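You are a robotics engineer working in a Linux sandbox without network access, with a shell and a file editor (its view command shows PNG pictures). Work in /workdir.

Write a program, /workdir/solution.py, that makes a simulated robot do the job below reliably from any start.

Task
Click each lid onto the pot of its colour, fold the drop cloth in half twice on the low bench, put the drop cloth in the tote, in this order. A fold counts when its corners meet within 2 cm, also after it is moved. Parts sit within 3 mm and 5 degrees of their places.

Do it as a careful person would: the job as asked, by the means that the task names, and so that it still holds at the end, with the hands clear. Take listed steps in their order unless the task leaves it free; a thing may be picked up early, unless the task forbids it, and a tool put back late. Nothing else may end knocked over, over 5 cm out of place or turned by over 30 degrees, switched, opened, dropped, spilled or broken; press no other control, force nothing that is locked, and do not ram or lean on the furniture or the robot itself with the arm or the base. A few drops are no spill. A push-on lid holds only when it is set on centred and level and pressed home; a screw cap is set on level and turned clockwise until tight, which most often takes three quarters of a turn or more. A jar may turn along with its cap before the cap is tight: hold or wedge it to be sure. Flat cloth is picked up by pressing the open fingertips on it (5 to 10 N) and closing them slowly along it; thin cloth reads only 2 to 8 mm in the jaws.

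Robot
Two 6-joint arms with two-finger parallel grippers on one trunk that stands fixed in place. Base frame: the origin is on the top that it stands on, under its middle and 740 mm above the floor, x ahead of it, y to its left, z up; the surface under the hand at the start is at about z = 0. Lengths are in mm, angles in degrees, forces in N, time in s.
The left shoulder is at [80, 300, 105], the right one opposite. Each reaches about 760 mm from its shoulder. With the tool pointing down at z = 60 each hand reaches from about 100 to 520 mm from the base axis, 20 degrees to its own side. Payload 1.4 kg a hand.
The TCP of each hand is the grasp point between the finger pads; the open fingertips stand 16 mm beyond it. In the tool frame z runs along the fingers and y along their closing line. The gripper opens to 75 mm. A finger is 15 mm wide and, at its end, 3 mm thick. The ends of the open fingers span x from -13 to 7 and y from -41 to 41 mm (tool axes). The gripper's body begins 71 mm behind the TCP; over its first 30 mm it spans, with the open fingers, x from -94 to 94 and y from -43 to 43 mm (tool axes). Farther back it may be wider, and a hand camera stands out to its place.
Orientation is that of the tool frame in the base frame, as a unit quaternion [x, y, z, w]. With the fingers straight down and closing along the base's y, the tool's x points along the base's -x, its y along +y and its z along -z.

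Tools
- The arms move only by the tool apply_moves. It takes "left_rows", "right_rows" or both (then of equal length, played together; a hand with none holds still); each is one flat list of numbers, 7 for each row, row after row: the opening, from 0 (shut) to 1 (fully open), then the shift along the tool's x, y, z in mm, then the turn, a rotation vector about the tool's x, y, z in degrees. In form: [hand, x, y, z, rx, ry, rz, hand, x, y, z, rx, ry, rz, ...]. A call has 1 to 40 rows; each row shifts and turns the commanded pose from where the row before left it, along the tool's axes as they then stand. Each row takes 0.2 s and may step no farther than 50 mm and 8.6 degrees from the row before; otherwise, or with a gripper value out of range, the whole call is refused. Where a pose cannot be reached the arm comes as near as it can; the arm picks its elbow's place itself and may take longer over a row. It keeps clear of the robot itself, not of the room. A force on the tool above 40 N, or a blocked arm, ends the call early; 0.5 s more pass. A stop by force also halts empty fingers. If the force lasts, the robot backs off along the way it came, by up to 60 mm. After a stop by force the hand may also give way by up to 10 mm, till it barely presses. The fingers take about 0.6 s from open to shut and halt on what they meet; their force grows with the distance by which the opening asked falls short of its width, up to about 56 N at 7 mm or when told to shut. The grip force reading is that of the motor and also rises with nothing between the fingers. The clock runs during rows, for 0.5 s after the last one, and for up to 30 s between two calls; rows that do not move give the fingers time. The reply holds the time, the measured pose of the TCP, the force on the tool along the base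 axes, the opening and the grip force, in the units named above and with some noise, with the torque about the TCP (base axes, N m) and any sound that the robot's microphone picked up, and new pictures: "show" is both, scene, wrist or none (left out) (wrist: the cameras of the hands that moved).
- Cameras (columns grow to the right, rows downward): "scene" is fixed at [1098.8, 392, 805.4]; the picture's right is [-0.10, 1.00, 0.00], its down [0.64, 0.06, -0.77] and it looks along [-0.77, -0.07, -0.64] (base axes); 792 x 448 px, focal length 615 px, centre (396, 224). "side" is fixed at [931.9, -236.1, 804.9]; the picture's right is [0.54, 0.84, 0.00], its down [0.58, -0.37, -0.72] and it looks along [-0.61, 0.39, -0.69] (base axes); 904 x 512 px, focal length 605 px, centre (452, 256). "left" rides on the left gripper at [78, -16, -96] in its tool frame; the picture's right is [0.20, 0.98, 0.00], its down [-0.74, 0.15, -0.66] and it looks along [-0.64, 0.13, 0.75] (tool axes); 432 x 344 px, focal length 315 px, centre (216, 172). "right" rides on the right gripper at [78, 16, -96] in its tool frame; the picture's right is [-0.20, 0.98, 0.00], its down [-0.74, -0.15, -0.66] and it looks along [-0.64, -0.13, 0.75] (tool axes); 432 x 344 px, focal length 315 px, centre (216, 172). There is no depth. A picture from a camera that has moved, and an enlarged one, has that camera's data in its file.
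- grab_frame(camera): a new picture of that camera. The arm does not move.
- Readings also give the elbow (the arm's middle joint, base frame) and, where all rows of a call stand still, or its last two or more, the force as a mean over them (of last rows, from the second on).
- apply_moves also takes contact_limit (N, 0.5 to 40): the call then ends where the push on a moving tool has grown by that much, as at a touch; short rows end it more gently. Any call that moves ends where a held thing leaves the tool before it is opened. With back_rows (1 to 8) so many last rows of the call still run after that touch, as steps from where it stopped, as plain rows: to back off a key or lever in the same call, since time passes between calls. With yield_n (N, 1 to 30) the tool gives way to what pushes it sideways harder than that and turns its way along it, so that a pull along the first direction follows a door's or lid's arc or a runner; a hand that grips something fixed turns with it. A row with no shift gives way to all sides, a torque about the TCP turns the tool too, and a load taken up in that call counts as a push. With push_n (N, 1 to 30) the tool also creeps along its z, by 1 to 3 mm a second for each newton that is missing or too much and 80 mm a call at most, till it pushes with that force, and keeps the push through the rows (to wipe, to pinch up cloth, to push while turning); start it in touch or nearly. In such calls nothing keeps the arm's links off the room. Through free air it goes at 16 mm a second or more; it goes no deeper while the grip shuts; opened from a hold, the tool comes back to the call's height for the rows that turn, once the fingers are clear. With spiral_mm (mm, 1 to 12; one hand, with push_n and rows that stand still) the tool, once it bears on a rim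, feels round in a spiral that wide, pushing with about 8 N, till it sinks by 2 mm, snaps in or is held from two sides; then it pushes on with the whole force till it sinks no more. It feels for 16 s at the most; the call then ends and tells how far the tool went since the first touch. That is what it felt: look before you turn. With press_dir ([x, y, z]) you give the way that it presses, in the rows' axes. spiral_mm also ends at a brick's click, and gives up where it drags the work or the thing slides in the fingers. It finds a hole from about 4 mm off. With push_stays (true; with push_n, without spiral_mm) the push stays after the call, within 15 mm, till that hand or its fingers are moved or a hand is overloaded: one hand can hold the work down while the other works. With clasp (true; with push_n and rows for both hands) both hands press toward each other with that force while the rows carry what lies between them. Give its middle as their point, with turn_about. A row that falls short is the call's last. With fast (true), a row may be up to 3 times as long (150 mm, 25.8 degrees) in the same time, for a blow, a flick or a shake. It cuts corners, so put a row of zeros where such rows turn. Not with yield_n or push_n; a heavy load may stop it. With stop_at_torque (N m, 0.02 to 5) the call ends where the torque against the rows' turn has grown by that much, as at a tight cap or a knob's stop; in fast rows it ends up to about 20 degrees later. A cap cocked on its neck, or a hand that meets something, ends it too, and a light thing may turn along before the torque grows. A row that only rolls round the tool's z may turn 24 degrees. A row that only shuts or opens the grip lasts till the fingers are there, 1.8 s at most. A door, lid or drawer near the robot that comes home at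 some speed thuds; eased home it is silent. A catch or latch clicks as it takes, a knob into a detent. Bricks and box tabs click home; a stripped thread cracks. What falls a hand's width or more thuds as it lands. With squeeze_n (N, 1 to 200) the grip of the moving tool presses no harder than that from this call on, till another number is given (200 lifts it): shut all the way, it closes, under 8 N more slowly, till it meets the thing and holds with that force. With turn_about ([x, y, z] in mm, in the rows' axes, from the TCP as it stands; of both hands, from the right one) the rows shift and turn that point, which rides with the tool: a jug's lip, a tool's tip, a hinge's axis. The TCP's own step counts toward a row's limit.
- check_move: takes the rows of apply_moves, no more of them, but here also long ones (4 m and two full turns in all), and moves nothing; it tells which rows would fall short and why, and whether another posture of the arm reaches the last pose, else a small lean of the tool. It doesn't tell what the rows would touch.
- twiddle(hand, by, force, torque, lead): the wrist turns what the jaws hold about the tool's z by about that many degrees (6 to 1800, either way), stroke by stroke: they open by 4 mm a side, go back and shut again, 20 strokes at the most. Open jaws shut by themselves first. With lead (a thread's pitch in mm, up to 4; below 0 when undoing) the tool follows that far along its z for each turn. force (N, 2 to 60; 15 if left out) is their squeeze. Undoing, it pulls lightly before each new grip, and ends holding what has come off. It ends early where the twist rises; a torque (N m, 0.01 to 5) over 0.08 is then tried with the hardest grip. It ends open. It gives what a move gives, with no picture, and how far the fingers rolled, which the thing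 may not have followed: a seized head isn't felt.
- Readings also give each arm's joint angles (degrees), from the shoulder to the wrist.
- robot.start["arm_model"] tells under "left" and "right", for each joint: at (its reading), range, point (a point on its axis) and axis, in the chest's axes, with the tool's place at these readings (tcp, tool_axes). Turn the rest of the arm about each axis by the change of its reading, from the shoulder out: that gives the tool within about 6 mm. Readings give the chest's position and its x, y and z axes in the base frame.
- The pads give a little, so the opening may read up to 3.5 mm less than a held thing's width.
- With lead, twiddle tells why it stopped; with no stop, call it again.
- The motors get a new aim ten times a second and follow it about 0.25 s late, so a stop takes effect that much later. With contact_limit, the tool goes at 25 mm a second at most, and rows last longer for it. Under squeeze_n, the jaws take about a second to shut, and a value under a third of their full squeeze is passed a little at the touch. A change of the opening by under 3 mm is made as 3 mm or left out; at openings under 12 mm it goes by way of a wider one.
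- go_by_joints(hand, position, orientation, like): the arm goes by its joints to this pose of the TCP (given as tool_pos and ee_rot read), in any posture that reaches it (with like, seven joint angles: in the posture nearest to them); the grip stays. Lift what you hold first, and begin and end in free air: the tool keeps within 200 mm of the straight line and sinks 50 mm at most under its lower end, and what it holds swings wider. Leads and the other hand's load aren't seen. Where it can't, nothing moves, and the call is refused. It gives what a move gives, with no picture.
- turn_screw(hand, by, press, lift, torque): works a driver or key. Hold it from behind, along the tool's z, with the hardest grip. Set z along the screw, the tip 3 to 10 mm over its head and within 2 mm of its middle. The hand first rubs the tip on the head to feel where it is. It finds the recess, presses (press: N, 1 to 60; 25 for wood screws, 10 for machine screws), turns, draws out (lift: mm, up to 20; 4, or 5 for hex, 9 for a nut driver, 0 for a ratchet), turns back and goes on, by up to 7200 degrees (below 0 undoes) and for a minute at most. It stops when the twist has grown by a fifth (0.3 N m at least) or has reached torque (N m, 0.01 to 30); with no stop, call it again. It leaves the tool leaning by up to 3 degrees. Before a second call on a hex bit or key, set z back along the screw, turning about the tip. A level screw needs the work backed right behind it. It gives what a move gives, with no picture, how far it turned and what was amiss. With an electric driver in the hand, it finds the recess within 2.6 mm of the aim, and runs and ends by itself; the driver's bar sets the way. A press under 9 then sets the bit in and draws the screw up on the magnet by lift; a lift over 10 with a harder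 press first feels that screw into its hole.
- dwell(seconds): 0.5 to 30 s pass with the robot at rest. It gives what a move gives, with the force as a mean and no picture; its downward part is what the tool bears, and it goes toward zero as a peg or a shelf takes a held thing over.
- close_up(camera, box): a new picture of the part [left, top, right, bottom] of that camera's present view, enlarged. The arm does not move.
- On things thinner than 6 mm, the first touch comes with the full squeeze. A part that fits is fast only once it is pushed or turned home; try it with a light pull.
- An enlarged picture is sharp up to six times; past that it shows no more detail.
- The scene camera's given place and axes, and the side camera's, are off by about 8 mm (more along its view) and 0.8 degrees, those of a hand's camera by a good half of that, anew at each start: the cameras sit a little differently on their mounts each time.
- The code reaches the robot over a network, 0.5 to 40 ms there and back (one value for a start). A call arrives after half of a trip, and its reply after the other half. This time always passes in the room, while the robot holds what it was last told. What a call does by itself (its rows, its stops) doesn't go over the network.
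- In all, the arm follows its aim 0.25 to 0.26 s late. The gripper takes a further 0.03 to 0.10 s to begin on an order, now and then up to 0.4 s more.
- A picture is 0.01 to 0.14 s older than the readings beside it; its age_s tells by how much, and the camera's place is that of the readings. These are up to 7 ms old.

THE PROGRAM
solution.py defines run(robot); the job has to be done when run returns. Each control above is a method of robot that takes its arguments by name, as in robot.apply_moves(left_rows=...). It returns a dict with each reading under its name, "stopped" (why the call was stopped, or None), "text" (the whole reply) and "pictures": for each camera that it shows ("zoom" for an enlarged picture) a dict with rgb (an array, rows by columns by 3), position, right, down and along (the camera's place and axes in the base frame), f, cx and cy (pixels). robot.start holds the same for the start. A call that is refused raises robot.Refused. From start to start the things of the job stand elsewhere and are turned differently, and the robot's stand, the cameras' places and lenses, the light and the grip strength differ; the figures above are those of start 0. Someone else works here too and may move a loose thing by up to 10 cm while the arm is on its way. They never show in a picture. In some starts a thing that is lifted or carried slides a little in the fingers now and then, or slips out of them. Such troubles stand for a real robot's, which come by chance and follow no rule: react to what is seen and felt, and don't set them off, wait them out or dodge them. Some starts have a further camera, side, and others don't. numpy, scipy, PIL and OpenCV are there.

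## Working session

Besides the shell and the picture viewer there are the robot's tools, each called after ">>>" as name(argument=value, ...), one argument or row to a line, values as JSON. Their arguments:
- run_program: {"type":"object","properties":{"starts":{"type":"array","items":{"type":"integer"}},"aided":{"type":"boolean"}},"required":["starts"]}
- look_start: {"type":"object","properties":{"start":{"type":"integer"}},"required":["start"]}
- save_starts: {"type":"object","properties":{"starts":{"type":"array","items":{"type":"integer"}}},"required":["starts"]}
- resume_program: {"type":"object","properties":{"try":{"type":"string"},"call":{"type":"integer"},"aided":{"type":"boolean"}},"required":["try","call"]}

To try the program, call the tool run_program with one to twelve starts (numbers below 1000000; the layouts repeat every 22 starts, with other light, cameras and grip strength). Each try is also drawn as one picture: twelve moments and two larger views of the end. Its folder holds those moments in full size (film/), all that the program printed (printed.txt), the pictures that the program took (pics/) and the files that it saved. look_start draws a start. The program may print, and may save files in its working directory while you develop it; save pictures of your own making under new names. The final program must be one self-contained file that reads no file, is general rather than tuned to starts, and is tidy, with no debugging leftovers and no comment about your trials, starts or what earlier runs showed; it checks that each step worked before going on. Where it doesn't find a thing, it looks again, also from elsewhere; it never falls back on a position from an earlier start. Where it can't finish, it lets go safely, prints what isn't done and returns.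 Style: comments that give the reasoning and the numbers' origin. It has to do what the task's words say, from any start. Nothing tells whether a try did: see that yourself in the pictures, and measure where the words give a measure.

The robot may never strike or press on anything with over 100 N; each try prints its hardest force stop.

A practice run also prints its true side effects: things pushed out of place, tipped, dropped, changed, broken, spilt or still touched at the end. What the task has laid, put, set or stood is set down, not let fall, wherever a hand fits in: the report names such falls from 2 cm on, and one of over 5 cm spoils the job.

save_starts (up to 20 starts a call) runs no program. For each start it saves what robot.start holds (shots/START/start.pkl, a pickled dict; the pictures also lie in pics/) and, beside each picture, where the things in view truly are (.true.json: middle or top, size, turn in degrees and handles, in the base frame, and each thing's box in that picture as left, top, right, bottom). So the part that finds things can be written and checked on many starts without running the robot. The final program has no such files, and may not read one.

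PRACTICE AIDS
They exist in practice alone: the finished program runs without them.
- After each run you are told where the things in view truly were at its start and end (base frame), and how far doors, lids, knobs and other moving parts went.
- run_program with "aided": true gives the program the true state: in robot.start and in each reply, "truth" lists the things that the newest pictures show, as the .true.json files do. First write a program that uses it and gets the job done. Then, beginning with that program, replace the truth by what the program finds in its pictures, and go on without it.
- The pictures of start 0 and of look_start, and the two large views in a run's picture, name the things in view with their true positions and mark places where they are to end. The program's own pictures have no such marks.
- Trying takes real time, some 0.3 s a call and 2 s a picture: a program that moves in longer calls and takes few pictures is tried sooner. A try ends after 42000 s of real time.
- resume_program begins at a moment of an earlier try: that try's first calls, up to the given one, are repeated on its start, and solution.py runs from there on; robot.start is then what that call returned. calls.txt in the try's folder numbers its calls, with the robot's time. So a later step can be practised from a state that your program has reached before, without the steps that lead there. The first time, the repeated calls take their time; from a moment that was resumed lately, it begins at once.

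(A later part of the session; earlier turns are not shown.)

View /workdir/view/a.png

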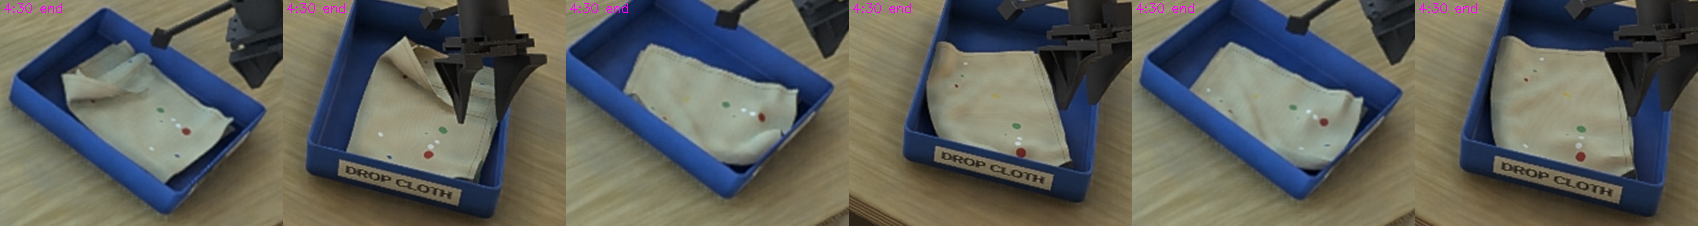

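```bash
cd /workdir; cat > /tmp/e.py <<'EOF'
from sub import *
between('j_stow.py','''# The fingertips' ways''','''HITCH =''','''# The fingertips' ways in the tote's axes: along its length, toward its far wall, and up. They are
# low, or the side corners would hang and tuck under. The last legs swing the cloth round, till its
# long side lies along the tote's. Led by the fold's end, the open corners run 150 mm to the side
# and must still cross the near wall; led by the centre, they trail and need a wider swing.
WAY_BY_FOLD_END = ((-5, -150, 80), (3, -80, 72), (18, 0, 55), (55, 62, 35), (118, 78, 25))
WAY_BY_CENTRE = ((-45, -145, 82), (-45, -60, 74), (-25, 66, 52), (45, 80, 36), (118, 80, 26))
''')
sub('j_stow.py','np.array([[0], [100], [100]]) * way + np.array([[-8], [-8], [60]]) * UP','np.array([[0], [120], [100]]) * way + np.array([[-12], [-12], [60]]) * UP')
sub('j_stow.py','so this presses with about 5 N.','so this presses with about 6 N and lags by 25 mm.')
sub('z_run.py','2600.0','1700.0')
EOF
PYTHONPATH=. python3 /tmp/e.py; python3 build.py; (cd dev; python3 pl11.py | cut -c1-190 | egrep ' (0|1|2|6|13|20) \['); cat > full.sh <<'EOF'
cd /workdir; sed 's/^def run(robot)/def main(robot)/' src/z_run.py | sh mk.sh
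EOF
sh full.sh; python3 -m pyflakes solution.py 2>/dev/null | head; cp -r src bak/src_079
```

```text
[0.] 0 [510. 267.] yaw -180 69 tilt [ 6.  6. 12. 24. 36. 48.] clear [54. 32. 13. 37. 25.  8.] end [118.  78.] V,M [ -98.   26.  -47. -130.] z [25. 30. 72. 55. 35. 25.]
[7.] 1 [443.  53.] yaw 175 57 tilt [ 6.  6.  0.  6. 30. 30.] clear [34. 27. 19. 30. 17.  3.] end [118.  80.] V,M [ -93.  -91. -108.   74.] z [33. 53. 74. 52. 36. 26.]
[12.] 2 [462.  36.] yaw -180 57 tilt [18. 18.  0.  0. 24. 30.] clear [23. 24. 16. 27. 15.  6.] end [118.  80.] V,M [-102.  -79. -108.   86.] z [33. 57. 74. 52. 36. 26.]
[inf] [17.] 6 [457.  24.] yaw 160 57 tilt [12. 12.  6.  0. 24. 36.] clear [13. 18. 17. 20.  8.  8.] end [118.  80.] V,M [-122.  -47. -105.  117.] z [32. 82. 74. 52. 36. 26.]
[1.] 13 [540. 240.] yaw -180 69 tilt [ 6. 12. 18. 30. 42. 54.] clear [53. 26. 11. 35. 24. 10.] end [118.  78.] V,M [-102.   49.  -67. -112.] z [25. 30. 72. 55. 35. 25.]
[12.] 20 [482.  51.] yaw -175 57 tilt [ 0.  0.  0.  0. 24. 30.] clear [36. 30. 19. 28. 17.  6.] end [118.  80.] V,M [ -98.  -85. -108.   80.] z [32. 40. 74. 52. 36. 26.]
```

>>> run_program(
  starts=[16,17,20,8,0,2],
  aided=true,
)

```text
start 16: the program ran to its end; ended at 1702 s after 1000 calls; force stops 0; side effects: none; picture: runs/079_start16/film.png
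truly, at the start (base frame, mm): pot lid middle [473.0, -245.0, 19.0], turned -21.0 degrees; pot lid middle [564.0, -244.0, 19.0], turned -88.0 degrees; pot lid middle [266.0, -260.0, 15.0], turned 57.0 degrees; pot lid middle [367.0, -249.0, 19.0], turned -25.0 degrees; drop cloth middle [376.0, 156.0, 28.0], its own corners [[317.0, 274.0, 1.0], [364.0, 186.0, 1.0], [295.0, 29.0, 1.0], [497.0, 91.0, 18.0]], 18% lying open; low bench top [250.0, 180.0, 0.0], turned 90.0 degrees; tote top [407.0, 605.0, 4.0], turned 104.0 degrees; paint pot board middle [415.0, -185.0, 9.0], turned 90.0 degrees; paint pot strip middle [415.0, -149.0, 33.0], turned 90.0 degrees; tote middle [407.0, 605.0, 30.0], turned 104.0 degrees
truly, at the end (base frame, mm): pot lid middle [310.0, -148.0, 53.0], turned 0.0 degrees; pot lid middle [380.0, -148.0, 53.0], turned -77.0 degrees; pot lid middle [450.0, -148.0, 53.0], turned 26.0 degrees; pot lid middle [520.0, -148.0, 53.0], turned -15.0 degrees; drop cloth middle [483.0, 206.0, 6.0], its own corners [[565.0, 435.0, 3.0], [321.0, 390.0, 13.0], [429.0, -37.0, 16.0], [364.0, 80.0, 1.0]], 55% lying open; low bench top [250.0, 180.0, 0.0], turned 90.0 degrees; tote top [407.0, 605.0, 4.0], turned 104.0 degrees; paint pot strip middle [415.0, -148.0, 33.0], turned 90.0 degrees; paint pot board middle [415.0, -185.0, 9.0], turned 90.0 degrees; tote middle [407.0, 605.0, 30.0], turned 104.0 degrees
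saved lids after own call 231
saved short after own call 448
saved short after own call 583
Not done: the cloth is not folded and stowed: no corner of the cloth lies flat

start 17: the program ran to its end; ended at 1720 s after 935 calls; force stops 0; side effects: none; picture: runs/079_start17/film.png
truly, at the start (base frame, mm): pot lid middle [428.0, -139.0, 19.0], turned -176.0 degrees; pot lid middle [510.0, -170.0, 14.0], turned -101.0 degrees; pot lid middle [245.0, -139.0, 19.0], turned 90.0 degrees; pot lid middle [325.0, -139.0, 19.0], turned 90.0 degrees; drop cloth middle [365.0, 275.0, 27.0], its own corners [[297.0, 402.0, 3.0], [343.0, 276.0, 1.0], [294.0, 160.0, 2.0], [469.0, 260.0, 1.0]], 16% lying open; low bench top [200.0, 280.0, 0.0], turned 90.0 degrees; tote top [380.0, 607.0, 4.0], turned 80.0 degrees; paint pot board middle [365.0, -85.0, 9.0], turned 90.0 degrees; paint pot strip middle [365.0, -49.0, 33.0], turned 90.0 degrees; tote middle [380.0, 607.0, 30.0], turned 80.0 degrees
truly, at the end (base frame, mm): pot lid middle [261.0, -50.0, 53.0], turned -156.0 degrees; pot lid middle [331.0, -49.0, 53.0], turned -33.0 degrees; pot lid middle [401.0, -49.0, 53.0], turned 90.0 degrees; pot lid middle [471.0, -48.0, 53.0], turned 91.0 degrees; drop cloth middle [470.0, 307.0, 16.0], its own corners [[467.0, 489.0, 51.0], [308.0, 415.0, 26.0], [452.0, 61.0, 1.0], [367.0, 271.0, 13.0]], 41% lying open; low bench top [200.0, 280.0, 0.0], turned 90.0 degrees; tote top [380.0, 607.0, 4.0], turned 80.0 degrees; paint pot strip middle [366.0, -49.0, 33.0], turned 90.0 degrees; paint pot board middle [365.0, -85.0, 9.0], turned 90.0 degrees; tote middle [380.0, 607.0, 30.0], turned 80.0 degrees
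saved lids after own call 182
saved short after own call 343
saved short after own call 421
saved short after own call 501
Not done: the cloth is not folded and stowed: no corner of the cloth lies flat

start 20: the program ran to its end; ended at 1761 s after 986 calls; force stops 1, the hardest at 41 N; side effects: none; picture: runs/079_start20/film.png
truly, at the start (base frame, mm): pot lid middle [505.0, -539.0, 19.0], turned 90.0 degrees; pot lid middle [620.0, -567.0, 14.0], turned -164.0 degrees; pot lid middle [345.0, -539.0, 19.0], turned 90.0 degrees; pot lid middle [420.0, -553.0, 19.0], turned 64.0 degrees; drop cloth middle [386.0, -160.0, 27.0], its own corners [[322.0, -55.0, 3.0], [375.0, -134.0, 1.0], [307.0, -241.0, 1.0], [491.0, -177.0, 2.0]], 15% lying open; tote top [460.0, 272.0, 4.0], turned 88.0 degrees; tote middle [460.0, 272.0, 30.0], turned 88.0 degrees; paint pot board middle [465.0, -485.0, 9.0], turned 90.0 degrees; paint pot strip middle [465.0, -449.0, 33.0], turned 90.0 degrees; inlay leaflet middle [384.0, 355.0, -232.0], turned 90.0 degrees
truly, at the end (base frame, mm): pot lid middle [364.0, -458.0, 53.0], turned 91.0 degrees; pot lid middle [623.0, -563.0, 14.0], turned -161.0 degrees; pot lid middle [504.0, -454.0, 53.0], turned 112.0 degrees; pot lid middle [574.0, -452.0, 53.0], turned 64.0 degrees; drop cloth middle [474.0, -9.0, 15.0], its own corners [[597.0, -218.0, 44.0], [435.0, -95.0, 2.0], [474.0, 150.0, 75.0], [478.0, 73.0, 18.0]], 36% lying open; low bench top [300.0, -120.0, 0.0], turned 90.0 degrees; tote top [461.0, 275.0, 4.0], turned 88.0 degrees; paint pot strip middle [469.0, -455.0, 33.0], turned 92.0 degrees; tote middle [461.0, 275.0, 30.0], turned 88.0 degrees; paint pot board middle [469.0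, -490.0, 9.0], turned 92.0 degrees
saved lids after own call 281
Not done: the right arm cannot reach; the cloth is not folded and stowed: no corner of the cloth lies flat

start 8: the program ran to its end; ended at 1773 s after 1008 calls; force stops 0; side effects: none; picture: runs/079_start8/film.png
truly, at the start (base frame, mm): pot lid middle [505.0, -539.0, 19.0], turned 90.0 degrees; pot lid middle [602.0, -572.0, 15.0], turned 88.0 degrees; pot lid middle [319.0, -562.0, 15.0], turned 156.0 degrees; pot lid middle [430.0, -554.0, 19.0], turned 142.0 degrees; drop cloth middle [401.0, -165.0, 30.0], its own corners [[333.0, -51.0, 1.0], [374.0, -166.0, 1.0], [329.0, -241.0, 1.0], [474.0, -176.0, 1.0]], 15% lying open; low bench top [300.0, -120.0, 0.0], turned 90.0 degrees; tote top [492.0, 191.0, 4.0], turned 97.0 degrees; tote middle [492.0, 191.0, 30.0], turned 97.0 degrees; paint pot board middle [465.0, -485.0, 9.0], turned 90.0 degrees; paint pot strip middle [465.0, -449.0, 33.0], turned 90.0 degrees
truly, at the end (base frame, mm): pot lid middle [359.0, -448.0, 53.0], turned 90.0 degrees; pot lid middle [429.0, -448.0, 53.0], turned 99.0 degrees; pot lid middle [499.0, -448.0, 53.0], turned -123.0 degrees; pot lid middle [569.0, -448.0, 53.0], turned 144.0 degrees; drop cloth middle [466.0, -144.0, 9.0], its own corners [[439.0, -180.0, 2.0], [451.0, -30.0, 32.0], [301.0, -109.0, 1.0], [401.0, -395.0, 5.0]], 53% lying open; low bench top [300.0, -120.0, 0.0], turned 90.0 degrees; tote top [492.0, 191.0, 4.0], turned 97.0 degrees; paint pot strip middle [464.0, -448.0, 33.0], turned 90.0 degrees; tote middle [492.0, 191.0, 30.0], turned 97.0 degrees; paint pot board middle [464.0, -484.0, 9.0], turned 90.0 degrees
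saved lids after own call 183
saved short after own call 912
saved short after own call 991
Not done: the cloth is not folded and stowed: the left arm cannot reach

start 0: the program did not end by itself; ended at 332 s after 492 calls; force stops 0; side effects: none; picture: runs/079_start0/film.png
truly, at the start (base frame, mm): pot lid middle [405.0, -89.0, 19.0], turned 90.0 degrees; pot lid middle [483.0, -112.0, 19.0], turned 87.0 degrees; pot lid middle [245.0, -89.0, 19.0], turned 90.0 degrees; pot lid middle [325.0, -89.0, 19.0], turned 90.0 degrees; drop cloth middle [383.0, 276.0, 29.0], its own corners [[292.0, 377.0, 1.0], [366.0, 292.0, 1.0], [316.0, 182.0, 6.0], [492.0, 251.0, 2.0]], 16% lying open; low bench top [200.0, 330.0, 0.0], turned 90.0 degrees; tote top [348.0, 734.0, 4.0], turned 92.0 degrees; paint pot board middle [365.0, -35.0, 9.0], turned 90.0 degrees; paint pot strip middle [365.0, 1.0, 33.0], turned 90.0 degrees
truly, at the end (base frame, mm): pot lid middle [260.0, 0.0, 53.0], turned 110.0 degrees; pot lid middle [330.0, 0.0, 53.0], turned 108.0 degrees; pot lid middle [400.0, 1.0, 53.0], turned 90.0 degrees; pot lid middle [470.0, 1.0, 53.0], turned 90.0 degrees; drop cloth middle [383.0, 276.0, 29.0], its own corners [[292.0, 377.0, 1.0], [366.0, 292.0, 1.0], [316.0, 182.0, 6.0], [492.0, 251.0, 2.0]], 16% lying open; low bench top [200.0, 330.0, 0.0], turned 90.0 degrees; tote top [348.0, 734.0, 4.0], turned 92.0 degrees; paint pot board middle [365.0, -35.0, 9.0], turned 90.0 degrees; paint pot strip middle [365.0, 1.0, 33.0], turned 90.0 degrees
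saved lids after own call 181

start 2: the program ran to its end; ended at 1876 s after 1055 calls; force stops 0; side effects: none; picture: runs/079_start2/film.png
truly, at the start (base frame, mm): pot lid middle [505.0, -539.0, 19.0], turned 90.0 degrees; pot lid middle [614.0, -525.0, 19.0], turned -45.0 degrees; pot lid middle [347.0, -519.0, 19.0], turned 86.0 degrees; pot lid middle [425.0, -539.0, 19.0], turned 90.0 degrees; drop cloth middle [401.0, -169.0, 26.0], its own corners [[345.0, -44.0, 2.0], [397.0, -141.0, 1.0], [317.0, -244.0, 9.0], [424.0, -229.0, 49.0]], 16% lying open; low bench top [300.0, -120.0, 0.0], turned 90.0 degrees; tote top [467.0, 241.0, 4.0], turned 88.0 degrees; tote middle [467.0, 241.0, 30.0], turned 88.0 degrees; paint pot board middle [465.0, -485.0, 9.0], turned 90.0 degrees; paint pot strip middle [465.0, -449.0, 33.0], turned 90.0 degrees; small spray bottle middle [-240.0, -700.0, 272.0], turned -90.0 degrees
truly, at the end (base frame, mm): pot lid middle [360.0, -449.0, 53.0], turned 90.0 degrees; pot lid middle [430.0, -449.0, 53.0], turned -60.0 degrees; pot lid middle [500.0, -449.0, 53.0], turned 123.0 degrees; pot lid middle [570.0, -449.0, 53.0], turned 115.0 degrees; drop cloth middle [371.0, -119.0, 2.0], its own corners [[170.0, -75.0, 6.0], [402.0, -333.0, 1.0], [397.0, -321.0, 8.0], [191.0, -73.0, 14.0]], 51% lying open; low bench top [300.0, -120.0, 0.0], turned 90.0 degrees; tote top [467.0, 241.0, 4.0], turned 88.0 degrees; tote middle [467.0, 241.0, 30.0], turned 88.0 degrees
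saved lids after own call 327
saved short after own call 497
saved short after own call 809
saved nipped after own call 922
saved once after own call 966
Not done: the cloth is not folded and stowed: a corner of the cloth is not to be had
```

```bash
cd /workdir; ls; wc -l src/*.py; ls runs | tail -20
```

```text
bak
build.py
dev
exp
full.sh
mk.sh
pics
runs
shots
solution.py
src
start0
sub.py
truth.py
view
   312 src/a_core.py
   271 src/b_motion.py
   382 src/c_sight.py
   389 src/d_survey.py
   248 src/e_lids.py
   213 src/f_hands.py
   216 src/g_chart.py
   501 src/h_spread.py
   402 src/i_fold.py
   112 src/j_stow.py
    35 src/z_run.py
  3081 total
065_start4
066_start4
067_start4
068_start4
069_start4
070_start4
071_start4
072_start4
073_start4
074_start4
075_start4
076_start4
077_start4
078_start4
079_start0
079_start16
079_start17
079_start2
079_start20
079_start8
```

```bash
cd /workdir; cat src/h_spread.py
```

```text
# ----------------------------------------------------------------------------
# Spreading the crumpled cloth: getting the two corners of a short edge in hand
# ----------------------------------------------------------------------------

LONG, SHORT = 480.0, 330.0  # the cloth's sides
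DIAGONAL = np.hypot(LONG, SHORT)
# A hanging corner tucks itself under unless it is dragged from its first touch: the hands go
# 1.6 times as far ahead as they sink. These are the ends of their way: ahead of where the corner
# comes to lie, and up from where it just touches the bench.
FLAP_WAY = ((-100, 32), (125, -108))
GENTLY = (3, 6)  # easing out over a whole swing of the cloth leaves it hanging still
ALOFT = 540.0  # held this high, a long edge hangs clear of the pots
ANY_WAY = {"spread": 45, "both_ways": True}  # how a hand may face where that doesn't matter


class Pinch:
    """A way to pinch a corner. The middle of the open fingertips comes down at inset along its
    bisector; let go, the corner comes to lie at held from them."""

    def __init__(self, inset, opening, held, yaw=0.0, tilt=0.0):
        self.inset, self.opening, self.held, self.yaw, self.tilt = inset, opening, held, yaw, tilt

    def place(self, corner):
        return corner.place + self.inset * along(corner.inward)


def scoop(inset, yaw=0.0):
    """The fingertips stand on the bench to both sides of the corner. That gets all that lies
    there and holds well, but leaves a ridge."""
    return Pinch(inset, 2 * inset + 17, inset, yaw)


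def nip(layers, side):
    """One fingertip stands on the cloth, 32 mm in and higher by its thickness; the other pushes
    the corner up to it. That brings the layers' corners together, and they drop flat again."""
    return Pinch(11.5, 41, 24, side * 90 * DEG, layers * 2 * DEG)


class Hold:
    """How a hand has pinched a corner, relative to the corner's bisector. A pinch cannot turn
    over, so only one of the corner's edges can run to the other hand without a twist. The hold
    is fit if that one is known to be the short edge."""

    def __init__(self, arm, corner, pinch):
        self.neat, self.fit = corner.flat, False
        self.inset = np.array([pinch.held, (arm.tip - corner.place) @ along(corner.inward + np.pi / 2), 0])
        self.yaw = wrap(yaw_of(arm.pose[1]) - corner.inward)
        self.setbacks = 0


class Frames:
    """Places on the bench with a way ahead; across runs from the far arm's side to the near
    arm's. Indexing picks some of them."""

    def __init__(self, origin, yaw, side):
        self.origin, self.yaw, self.side = origin, yaw, side

    def __getitem__(self, index):
        return Frames(self.origin[index], self.yaw[index], self.side)

    def __call__(self, ahead, across=0.0, up=0.0):
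        ahead, across, up = (np.asarray(length)[..., None] for length in (ahead, across, up))
        return (self.origin + ahead * along(self.yaw)
                + across * self.side * along(self.yaw + np.pi / 2) + up * UP)

    def measure(self, place):
        """How far ahead and across a place lies."""
        return ((place - self.origin) @ turn(2, self.yaw))[:2] * [1, self.side]


def cheapest(frames, *stages):
    """The frame with the least sum of three costs. Each stage thins out the field for the
    next, dearer one."""
    total = np.zeros(len(frames.yaw))
    for stage, most in zip(stages, (None, 1000, 1)):
        total = total + stage(frames)
        best = np.argsort(total)[:np.isfinite(total).sum()][:most]
        if not len(best):
            raise Trouble("the arms find no room for the cloth")
        frames, total = frames[best], total[best]
    note('frame', frames.origin[0], frames.yaw[0] / DEG, 'cost', total[0])
    return frames[0]


def outermost(places, way):
    """The tip of a patch of cloth in this direction, taken as a corner."""
    tip = places[(places @ way).argmax()]
    near = places[norm(places - tip) < 35]
    return Corner(tip, heading(unit(near.mean(0) - tip) - 0.4 * way))


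class Spreader(Hands):
    # The cloth is worked on between board and tote. The arm next to that place is called the
    # near one; the far one only just gets there.
    @cached_property
    def middle(self):
        return at_height((self.board + self.tote.place) / 2, 0)

    @cached_property
    def near(self):
        return min(self.arms, key=lambda arm: norm(arm.base - self.middle))

    @property
    def far(self):
        return self.other(self.near)

    def look_for_tote(self):
        """Looks where the tote was seen, or else over the whole bench."""
        for anew in (not self.tote, True):
            around = densest(self.fixed_shots(), ("blue",), 90) if anew else self.tote.place
            self.among([Layer(100)], lambda: self.park(square_round(around, 150, 100, 30)))
            if self.find_tote(around):
                return
        raise Trouble("the tote is not in sight")

    def frames(self, yaws, step=20.0):
        x, y, yaw = grid(np.arange(130, 620, step), self.middle[1] + np.arange(-400, 401, step),
                         yaws * DEG)
        return Frames(np.c_[x, y, 0 * x], yaw, self.near.side)

    def chart(self, shot, centre, half=150, step=1.25):
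        keep(self, shot)
        return Chart(shot, at_height(centre, 0), half, self.room, step)

    def drapes(self, height):
        return [Layer(height)] + [Drape(arm.tip) for arm in self.arms if arm.hold]

    # -- taking hold and letting go -------------------------------------------

    def approach(self, arm, corner, pinch, **options):
        """Brings the open fingers over a corner. Gives their attitude and the close view."""
        place = pinch.place(corner)
        tool = self.plan_touch(arm, place, corner.inward + pinch.yaw, opening=pinch.opening, **options)
        self.set_jaws({arm: pinch.opening}, 2)
        self.among(self.drapes(35), lambda: self.travel(arm, arm.for_tip(place + 42 * UP, tool)))
        return tool, self.chart(self.hand_shot(arm), corner.place, 80, 0.75)

    def close_on(self, arm, corner, pinch, tool):
        note('pinch', arm.name, corner, 'yaw', yaw_of(tool) / DEG, 'lean', np.arccos(-tool[2, 2]) / DEG)
        place = pinch.place(corner)
        tool = from_rotvec(np.cross(along(corner.inward), UP) * pinch.tilt) @ tool
        if self.room_for_fingers(place, tool, arm.opening) > 8 and self.squeeze_on(arm, place, tool):
            arm.hold = Hold(arm, corner, pinch)
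        else:
            self.let_go([arm])
        return arm.hold is not None

    def take_end(self, arm, end, **options):
        """Pinches an end of the cloth, whatever its shape; after a miss, farther in."""
        for deeper in (0, 25):
            tool, chart = self.approach(arm, end, scoop(20), **options)
            seen = self.find_end(chart, end.place, end.inward, 30)
            if seen and (seen.flat or not end.flat):
                end = seen
            if deeper:
                end = Corner(end.place + deeper * along(end.inward), end.inward)
            if self.close_on(arm, end, scoop(20), tool):
                return
        raise Trouble("the fingers missed the cloth")

    def try_corner(self, arm, corner, pinch, **options):
        """Pinches a corner if it looks right from close by too. Gives it, or None."""
        try:
            tool, chart = self.approach(arm, corner, pinch, **options)
        except Trouble as trouble:
            note('no approach', corner, trouble)
            return None
        corners = chart.corners(corner.place, 30, corner.inward, 32 * DEG)
        note('close', corners)
        for close in corners[:1]:
            if close.flat or close.square and corner.flat:
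                close.hems = np.maximum(close.hems, corner.hems)
                if self.close_on(arm, close, pinch, tool):
                    return close
        return None

    def take_corner(self, arm, places, wanted=None, inset=20, **options):
        """Looks at these places in turn, and pinches the first flat corner that is wanted, or
        else another."""
        def candidates():
            others = []
            for place in places:
                self.set_jaws({arm: JAW})
                shot = self.look_at(arm, place, heading(place - arm.base), self.drapes(70), 300)
                corners = self.chart(shot, place, 180).corners(place, 160, 0, np.pi) if shot else []
                note('corners', arm.name, place, corners)
                for corner in corners:
                    if corner.likely and (not wanted or wanted(corner)):
                        yield corner
                    elif corner.likely:
                        others.append(corner)
            yield from sorted(others, key=lambda corner: not corner.flat)

        tried = []
        for corner in candidates():
            if all(norm(corner.place - place) > 25 for place in tried):
                tried.append(corner.place)
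                taken = self.try_corner(arm, corner, scoop(inset), **(options or ANY_WAY))
                if taken:
                    return taken
        return None

    def let_go(self, arms, height=110):
        self.set_jaws({arm: 45 for arm in arms})
        for arm in arms:
            arm.hold, arm.dropped = None, arm.tip
        self.carry({arm: [arm.tip + 15 * UP, at_height(arm.tip, max(arm.tip[2] + 20, height))]
                    for arm in arms}, speed=120)

    def put_down(self, arm):
        """Lowers what this hand holds onto free bench, and lets go."""
        other = self.other(arm)
        if not other.hold:
            self.among(self.drapes(100), lambda: self.park(at_height(arm.tip, 0)[None], [other]))
        places = self.frames(np.zeros(1)).origin
        cost = (norm(places - at_height(arm.tip, 0)) / 40
                + shortfall(self.room(places), 60 + arm.tip[2] / 4, 20) / 8)
        for up in (50, min(arm.tip[2], 450)):
            cost += self.strain_aloft(arm, places + up * UP)
        if other.hold:
            cost += shortfall(norm((places - other.tip)[:, :2]), 280, 0) / 10
        for _ in range(3):
            place = places[cost.argmin()]
            cost += 20 * (norm(places - place) < 80)
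            if arm.opening < 0.4 or arm.tip[2] < 70 and self.room(arm.tip) > 0:
                break
            with suppress(Trouble):
                self.carry({arm: [at_height(place, arm.tip[2]), place + 50 * UP]})
        with suppress(Trouble):
            self.let_go([arm])

    def regroup(self):
        """After a setback the better hold, if it is a true corner, gets one more attempt."""
        for arm in self.arms:
            if arm.opening < 0.4:
                arm.hold = None
        holders = [arm for arm in (self.near, self.far) if arm.hold]
        for arm in sorted(holders, key=lambda arm: (arm.hold.fit, arm.hold.neat)):
            arm.hold.setbacks += 1
            if self.other(arm).hold or not arm.hold.neat or arm.hold.setbacks > 2:
                self.put_down(arm)

    # -- the cloth as it lies ---------------------------------------------------

    def find_cloth(self):
        """The places on the bench that the cloth covers."""
        field = square_round(self.middle, 300, 60, 0)
        self.among([Layer(100)], lambda: self.park(field[self.room(field) > 0]))
        shots = self.fixed_shots(box_corners(self.middle + 30 * UP, [300, 400, 30]))
        places = cloth_places([self.chart(shot, self.middle, 440, 3) for shot in shots])
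        centre = places.mean(0) if len(places) > 200 else self.middle
        radial = heading(centre - self.near.base)
        self.set_jaws({self.near: JAW})
        shots += [self.look_at(self.near, centre, radial + off * DEG, [Layer(100)], 460)
                  for off in (-60, 60)]
        return cloth_places([self.chart(shot, centre, 340, 2.5) for shot in shots if shot])

    def take_any_end(self):
        """The near hand takes a flat corner, or else a thin end that sticks out: that is
        likely a single layer close to a corner."""
        arm, places = self.near, self.find_cloth()
        if len(places) < 400:
            raise Trouble("the cloth is not in sight")
        centre, options = places.mean(0), []
        for way in RING[::2]:
            end = outermost(places, way)
            place = end.place + 20 * along(end.inward)
            # Behind the heap an end may be only its top; the end last held has led nowhere.
            cost = ((norm(places - end.place) < 70).sum() / 40 - norm(end.place - centre) / 20
                    + 3 * way @ unit(centre - arm.base) + shortfall(self.room(place), 40, 15)
                    + shortfall(norm(end.place - arm.dropped), 130, 0) / 3
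                    + self.strain_at_bench(arm, place, end.inward, opening=60, **ANY_WAY)[0][0] / 4)
            options.append((cost, end))
        ends = []
        for cost, end in sorted(options, key=lambda option: option[0]):
            if cost < np.inf and all(norm(end.place - other.place) > 110 for other in ends):
                ends.append(end)
        if self.take_corner(arm, [end.place for end in ends[:4]]):
            return
        for end in ends[:3]:
            with suppress(Trouble):
                return self.take_end(arm, self.look_for_end(arm, end, 40) or end, **ANY_WAY)
        raise Trouble("no end of the cloth is to be had")

    def find_end(self, chart, near, inward, reach):
        """The cloth's end that points against this heading: a flat corner, or just its tip."""
        places = cloth_places([chart])
        places = places[norm(places - near) < reach + 35]
        if len(places) * chart.step ** 2 < 300:
            return None
        tip = outermost(places, -along(inward))
        flat = [c for c in chart.corners(tip.place, 100, inward, 96 * DEG) if c.flat]
        return min(flat, key=lambda corner: norm(corner.place - tip.place), default=tip)

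    def look_for_end(self, arm, expected, reach):
        """Follows the cloth's end with the camera, till it is in the middle of the view."""
        self.set_jaws({arm: JAW})
        end, place = None, expected.place
        for _ in range(3):
            shot = self.look_at(arm, place, expected.inward, self.drapes(60), 300)
            end = shot and self.find_end(self.chart(shot, place, 190), place, expected.inward, reach)
            if not end or norm(end.place - place) < 50 or norm(end.place - expected.place) > 150:
                break
            place = end.place
        return end

    # -- the tail: the lowest point of hanging cloth is at or near a corner -----

    def plan_tail(self, holder, taker, length):
        def lying(f):
            return sum(shortfall(self.room(f(ahead)), 80, least) for ahead, least
                       in ((-60, 10), (0, 45), (150, -20))) / 10

        def holding(f):
            return (self.strain_aloft(holder, f(-70, 0, length + 20))
                    + self.strain_aloft(holder, f(240, 0, length - 190))
                    + np.abs(wrap(f.yaw - heading(f(0) - taker.base))) / (15 * DEG)
                    + shortfall(-norm(f(0) - at_height(taker.base, 0)), -480, -580) / 10)

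        def taking(f):
            return sum(self.strain_at_bench(taker, f(ahead), f.yaw)[0] for ahead in (-30, 60)) / 2

        return cheapest(self.frames(np.arange(-90, 91, 15)), lying, holding, taking)

    def take_tail(self, holder):
        """Hangs the cloth from one hand and drags its tail onto the bench for the other. Gives
        about how much cloth is between them."""
        taker = self.other(holder)
        length = DIAGONAL - 40 if holder.hold.neat else 480 if holder.opening < 3.3 else 380
        for _ in range(3):
            frame = self.plan_tail(holder, taker, length)
            self.among(self.drapes(100), lambda: self.park(frame(0)[None], [taker]))
            self.carry({holder: [holder.tip + 50 * UP, frame(-70, 0, min(length + 100, 570))]}, speed=220)
            self.shake(np.cross(UP, unit(at_height(holder.tip - holder.base, 0))))
            self.carry({holder: [frame(-70, 0, length + 20)]}, rest=8)
            self.carry({holder: [frame(90, 0, length - 75), frame(240, 0, length - 190)]}, speed=130)
            end = self.look_for_end(taker, Corner(frame(0), frame.yaw), 150)
            # A tail that has not touched the bench shows beyond the hand, or not at all.
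            ahead = (end.place - frame(0)) @ along(frame.yaw) if end else 170
            length = np.clip(length - min(ahead, 170), 280, DIAGONAL)
            note('tail', frame(0), end, 'ahead', ahead, 'length', length)
            if ahead < 110:
                with suppress(Trouble):
                    self.take_end(taker, end, **ANY_WAY)
                    return length
        raise Trouble("the cloth's tail is not to be had")

    # -- two hands ------------------------------------------------------------

    def stretch(self, least):
        """Takes the hands apart in the air till the cloth holds them back, and shakes it out.
        Gives their distance."""
        far, near = self.far, self.near
        # Between the arms, and ahead enough for both to be at ease.
        frame = Frames(np.array([380, near.side * (250 - least) / 3, ALOFT]), 0.0, near.side)
        goals = {far: frame(0), near: frame(0, least)}
        self.carry({arm: [arm.tip + 45 * UP * (arm.tip[2] < 400), goal] for arm, goal in goals.items()},
                   {arm: tool_axes(heading(goal - arm.base)) for arm, goal in goals.items()},
                   speed=200, rest=1)
        self.shake(along(0.0))
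        span = norm(near.tip - far.tip)
        while span < DIAGONAL:
            self.carry({near: [near.tip + frame(0, 24) - frame(0)]}, speed=90, rest=1)
            gain, span = norm(near.tip - far.tip) - span, norm(near.tip - far.tip)
            if gain < 13:
                break
        self.carry({near: [near.tip + frame(0, -50) - frame(0)]})
        self.shake(along(0.0))
        return span

    def shake(self, way):
        """Swings the cloth to and fro near its own pace of about once a second. That throws
        off a flap that hangs over the held edge."""
        beats, aims = np.array([1, 0, -1, 0] * 3 + [0] * 4), {}
        for arm in (arm for arm in self.arms if arm.hold):
            strokes = {0: np.zeros(6)}
            for beat in (1, -1):
                q = arm.q
                for reach in np.arange(1, 6) * 22:
                    farther = posture(arm, arm.tip + beat * reach * way, arm.pose[1], q)
                    if np.abs(farther - arm.q).max() > 28 * DEG or not self.is_free(arm, farther)[0]:
                        break
                    q = farther
                strokes[beat] = q - arm.q
            aims[arm] = [arm.aim + strokes[beat] for beat in beats]
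            note('shake', arm.name, [int(norm(arm.forward(arm.q + strokes[b])[0] - arm.pose[0])) for b in (1, -1)])
        self.send(aims, fast=True)
        if any(arm.opening < 0.4 for arm in aims):
            raise Trouble("the cloth has slipped out")

    def plan_flap(self, taker, holds, inward):
        """The origin is where the corner comes to lie; inward is its bisector in the frame."""
        def lying(f):
            clear = sum(shortfall(self.room(f(*at)), wanted, least) for at, wanted, least in (
                ((-90, 0), 40, 5), ((0, 0), 90, 45), ((80, -70), 40, -10), ((80, 70), 40, -10)))
            # Where it hangs at first, the cloth has to keep off the trunk and the arms' feet.
            line = np.linspace(*(across for across, _ in holds.values()), 3)
            return (clear + sum(shortfall(f(FLAP_WAY[0][0], at)[:, 0], 190, 110)
                                + shortfall(self.from_front(f(200, at)), 50, -np.inf) / 4 for at in line)) / 8

        def holding(f):
            return sum(self.strain_aloft(arm, f(ahead, across, max(up + rise, 50)))
                       for arm, (across, up) in holds.items() for ahead, rise in FLAP_WAY
                       ) + shortfall(-norm(f(0) - at_height(taker.base, 0)), -460, -580) / 12

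        def taking(f):
            return sum(self.strain_at_bench(taker, f(*at), f.yaw + f.side * inward)[0]
                       for at in ((-30, 0), (45, 40), (45, -40))) / 3

        return cheapest(self.frames(np.arange(-40, 41, 10)), lying, holding, taking)

    def way_to_rest(self, arm, frame, across):
        """Lays the hand's end of the cloth down beyond the flap, if need be on pots or tote."""
        ahead, share, up = grid(np.arange(120, 301, 20), [1, 0.85, 0.7, 0.55], [50, 105, 140])
        places = frame(ahead, share * across, up)
        cost = (self.strain_aloft(arm, places) + up / 30 + 10 * (1 - share)
                + np.abs(ahead - 110 - 0.5 * arm.tip[2]) / 25
                + shortfall(self.from_front(places), 60, -np.inf) / 8
                + np.where(up < 100, shortfall(self.room(places), 60, 30) / 8, 0))
        place = places[cost.argmin()]
        return [at_height(place, max(place[2], min(arm.tip[2], 105))), place]

    def regrip(self, taker, holds, inward, wanted):
        """Drags a hanging corner onto the bench, where it lies flat; one hand lets go and takes
        it. holds: how far across and up from that corner each hand is."""
        frame = self.plan_flap(taker, holds, inward)
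        (back, high), (ahead, low) = FLAP_WAY
        above = np.clip(ALOFT - max(up for _, up in holds.values()), high, high + 50)
        self.carry({arm: [frame(back, across, up + above)] for arm, (across, up) in holds.items()},
                   speed=200, rest=2, ease=GENTLY)
        see(self, 'hang')
        self.carry({arm: [frame(back + 1, across, up + high), frame(ahead, across, max(up + low, 50))]
                    for arm, (across, up) in holds.items()}, speed=170)
        self.carry({arm: self.way_to_rest(arm, frame, across) for arm, (across, _) in holds.items()
                    if arm is taker or arm.tip[2] > 230})
        see(self, 'flaps')
        self.let_go([taker])
        toward = np.sign(holds[taker][0] - holds[self.other(taker)][0])
        places = [frame(-25), frame(80, -70 * toward), frame(0, 110 * toward), frame(-90, -50 * toward),
                  frame(60, 210 * toward)]
        corner = self.take_corner(taker, places, lambda corner: wanted(corner, frame),
                                  inset=18, spread=30)
        if not corner:
            raise Trouble("no corner of the cloth lies flat")
        note('landed', (corner.place - frame(0)) @ turn(2, frame.yaw), wanted(corner, frame))
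        return wanted(corner, frame)

    def take_flap(self, taker, span, edge):
        """One hand takes the corner that a short edge joins to the other hand's. That edge hangs
        at right angles to a held long edge, else at the angle that the span leaves it. Raising
        the taker lifts the other corners off the bench, and brings the far hand nearer."""
        keeper, way = self.other(taker), 1 if taker is self.near else -1
        if edge and span < LONG + 10:
            angle, tilt, length = 90 * DEG, 20 * DEG, SHORT - 11
        else:
            angle = np.arccos(np.clip(SHORT / (span + 30), SHORT / DIAGONAL, 0.77))
            tilt, length = (8 if taker is self.near else 20) * DEG, SHORT - 25  # a round ridge
        holds = {keeper: length * np.array([-way * np.cos(angle - tilt), np.sin(angle - tilt)])}
        holds[taker] = holds[keeper] + max(span - 25, 230) * np.array([way * np.cos(tilt), np.sin(tilt)])
        self.regrip(taker, holds, way * (angle - tilt - 45 * DEG), lambda corner, frame: (
            norm(corner.place - taker.dropped) > 110 and norm(corner.place - keeper.tip) < SHORT + 25))

    def take_lower_corner(self, taker, span):
        """A fit hand changes to the corner at the end of its long edge. Laid down, that one shows
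        its other face, so the new hold is fit as well, and diagonal to the other hand's."""
        way = 1 if taker is self.far else -1
        holds = {taker: (0, LONG - 11), self.other(taker): (way * max(span - 15, 230), LONG - 11)}
        meant = self.regrip(taker, holds, way * 45 * DEG,
                            lambda corner, frame: norm(corner.place - frame(20)) < 130)
        taker.hold.fit = meant

    def take_short_edge(self):
        """From the cloth as it lies or is held to its hanging untwisted by a short edge. A hand
        that takes a short edge's other end is fit by that; the hand that waits is not changed."""
        far, near = self.far, self.near
        if not (far.hold or near.hold):
            self.take_any_end()
            see(self, 'end')
        least, fresh = 250, None
        if not (far.hold and near.hold):
            least = np.clip(self.take_tail(near if near.hold else far) - 130, 230, 450)
            see(self, 'tail %d' % least)
        for _ in range(7):
            span = self.stretch(least)
            short = span < SHORT + 50
            if short and fresh:
                fresh.hold.fit = True
            see(self, 'span %d' % span)
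            fit = [arm for arm in (near, far) if arm.hold.fit]
            if short and len(fit) == 2:
                return
            if short and fit:
                self.take_lower_corner(fit[0], span)
                fresh = None
            else:
                edge, fresh = fresh is not None, far if near.hold.fit else near
                self.take_flap(fresh, span, edge)
            least = np.clip(norm(near.tip - far.tip) - 50, 250, 420)
        raise Trouble("the cloth does not open out")
```

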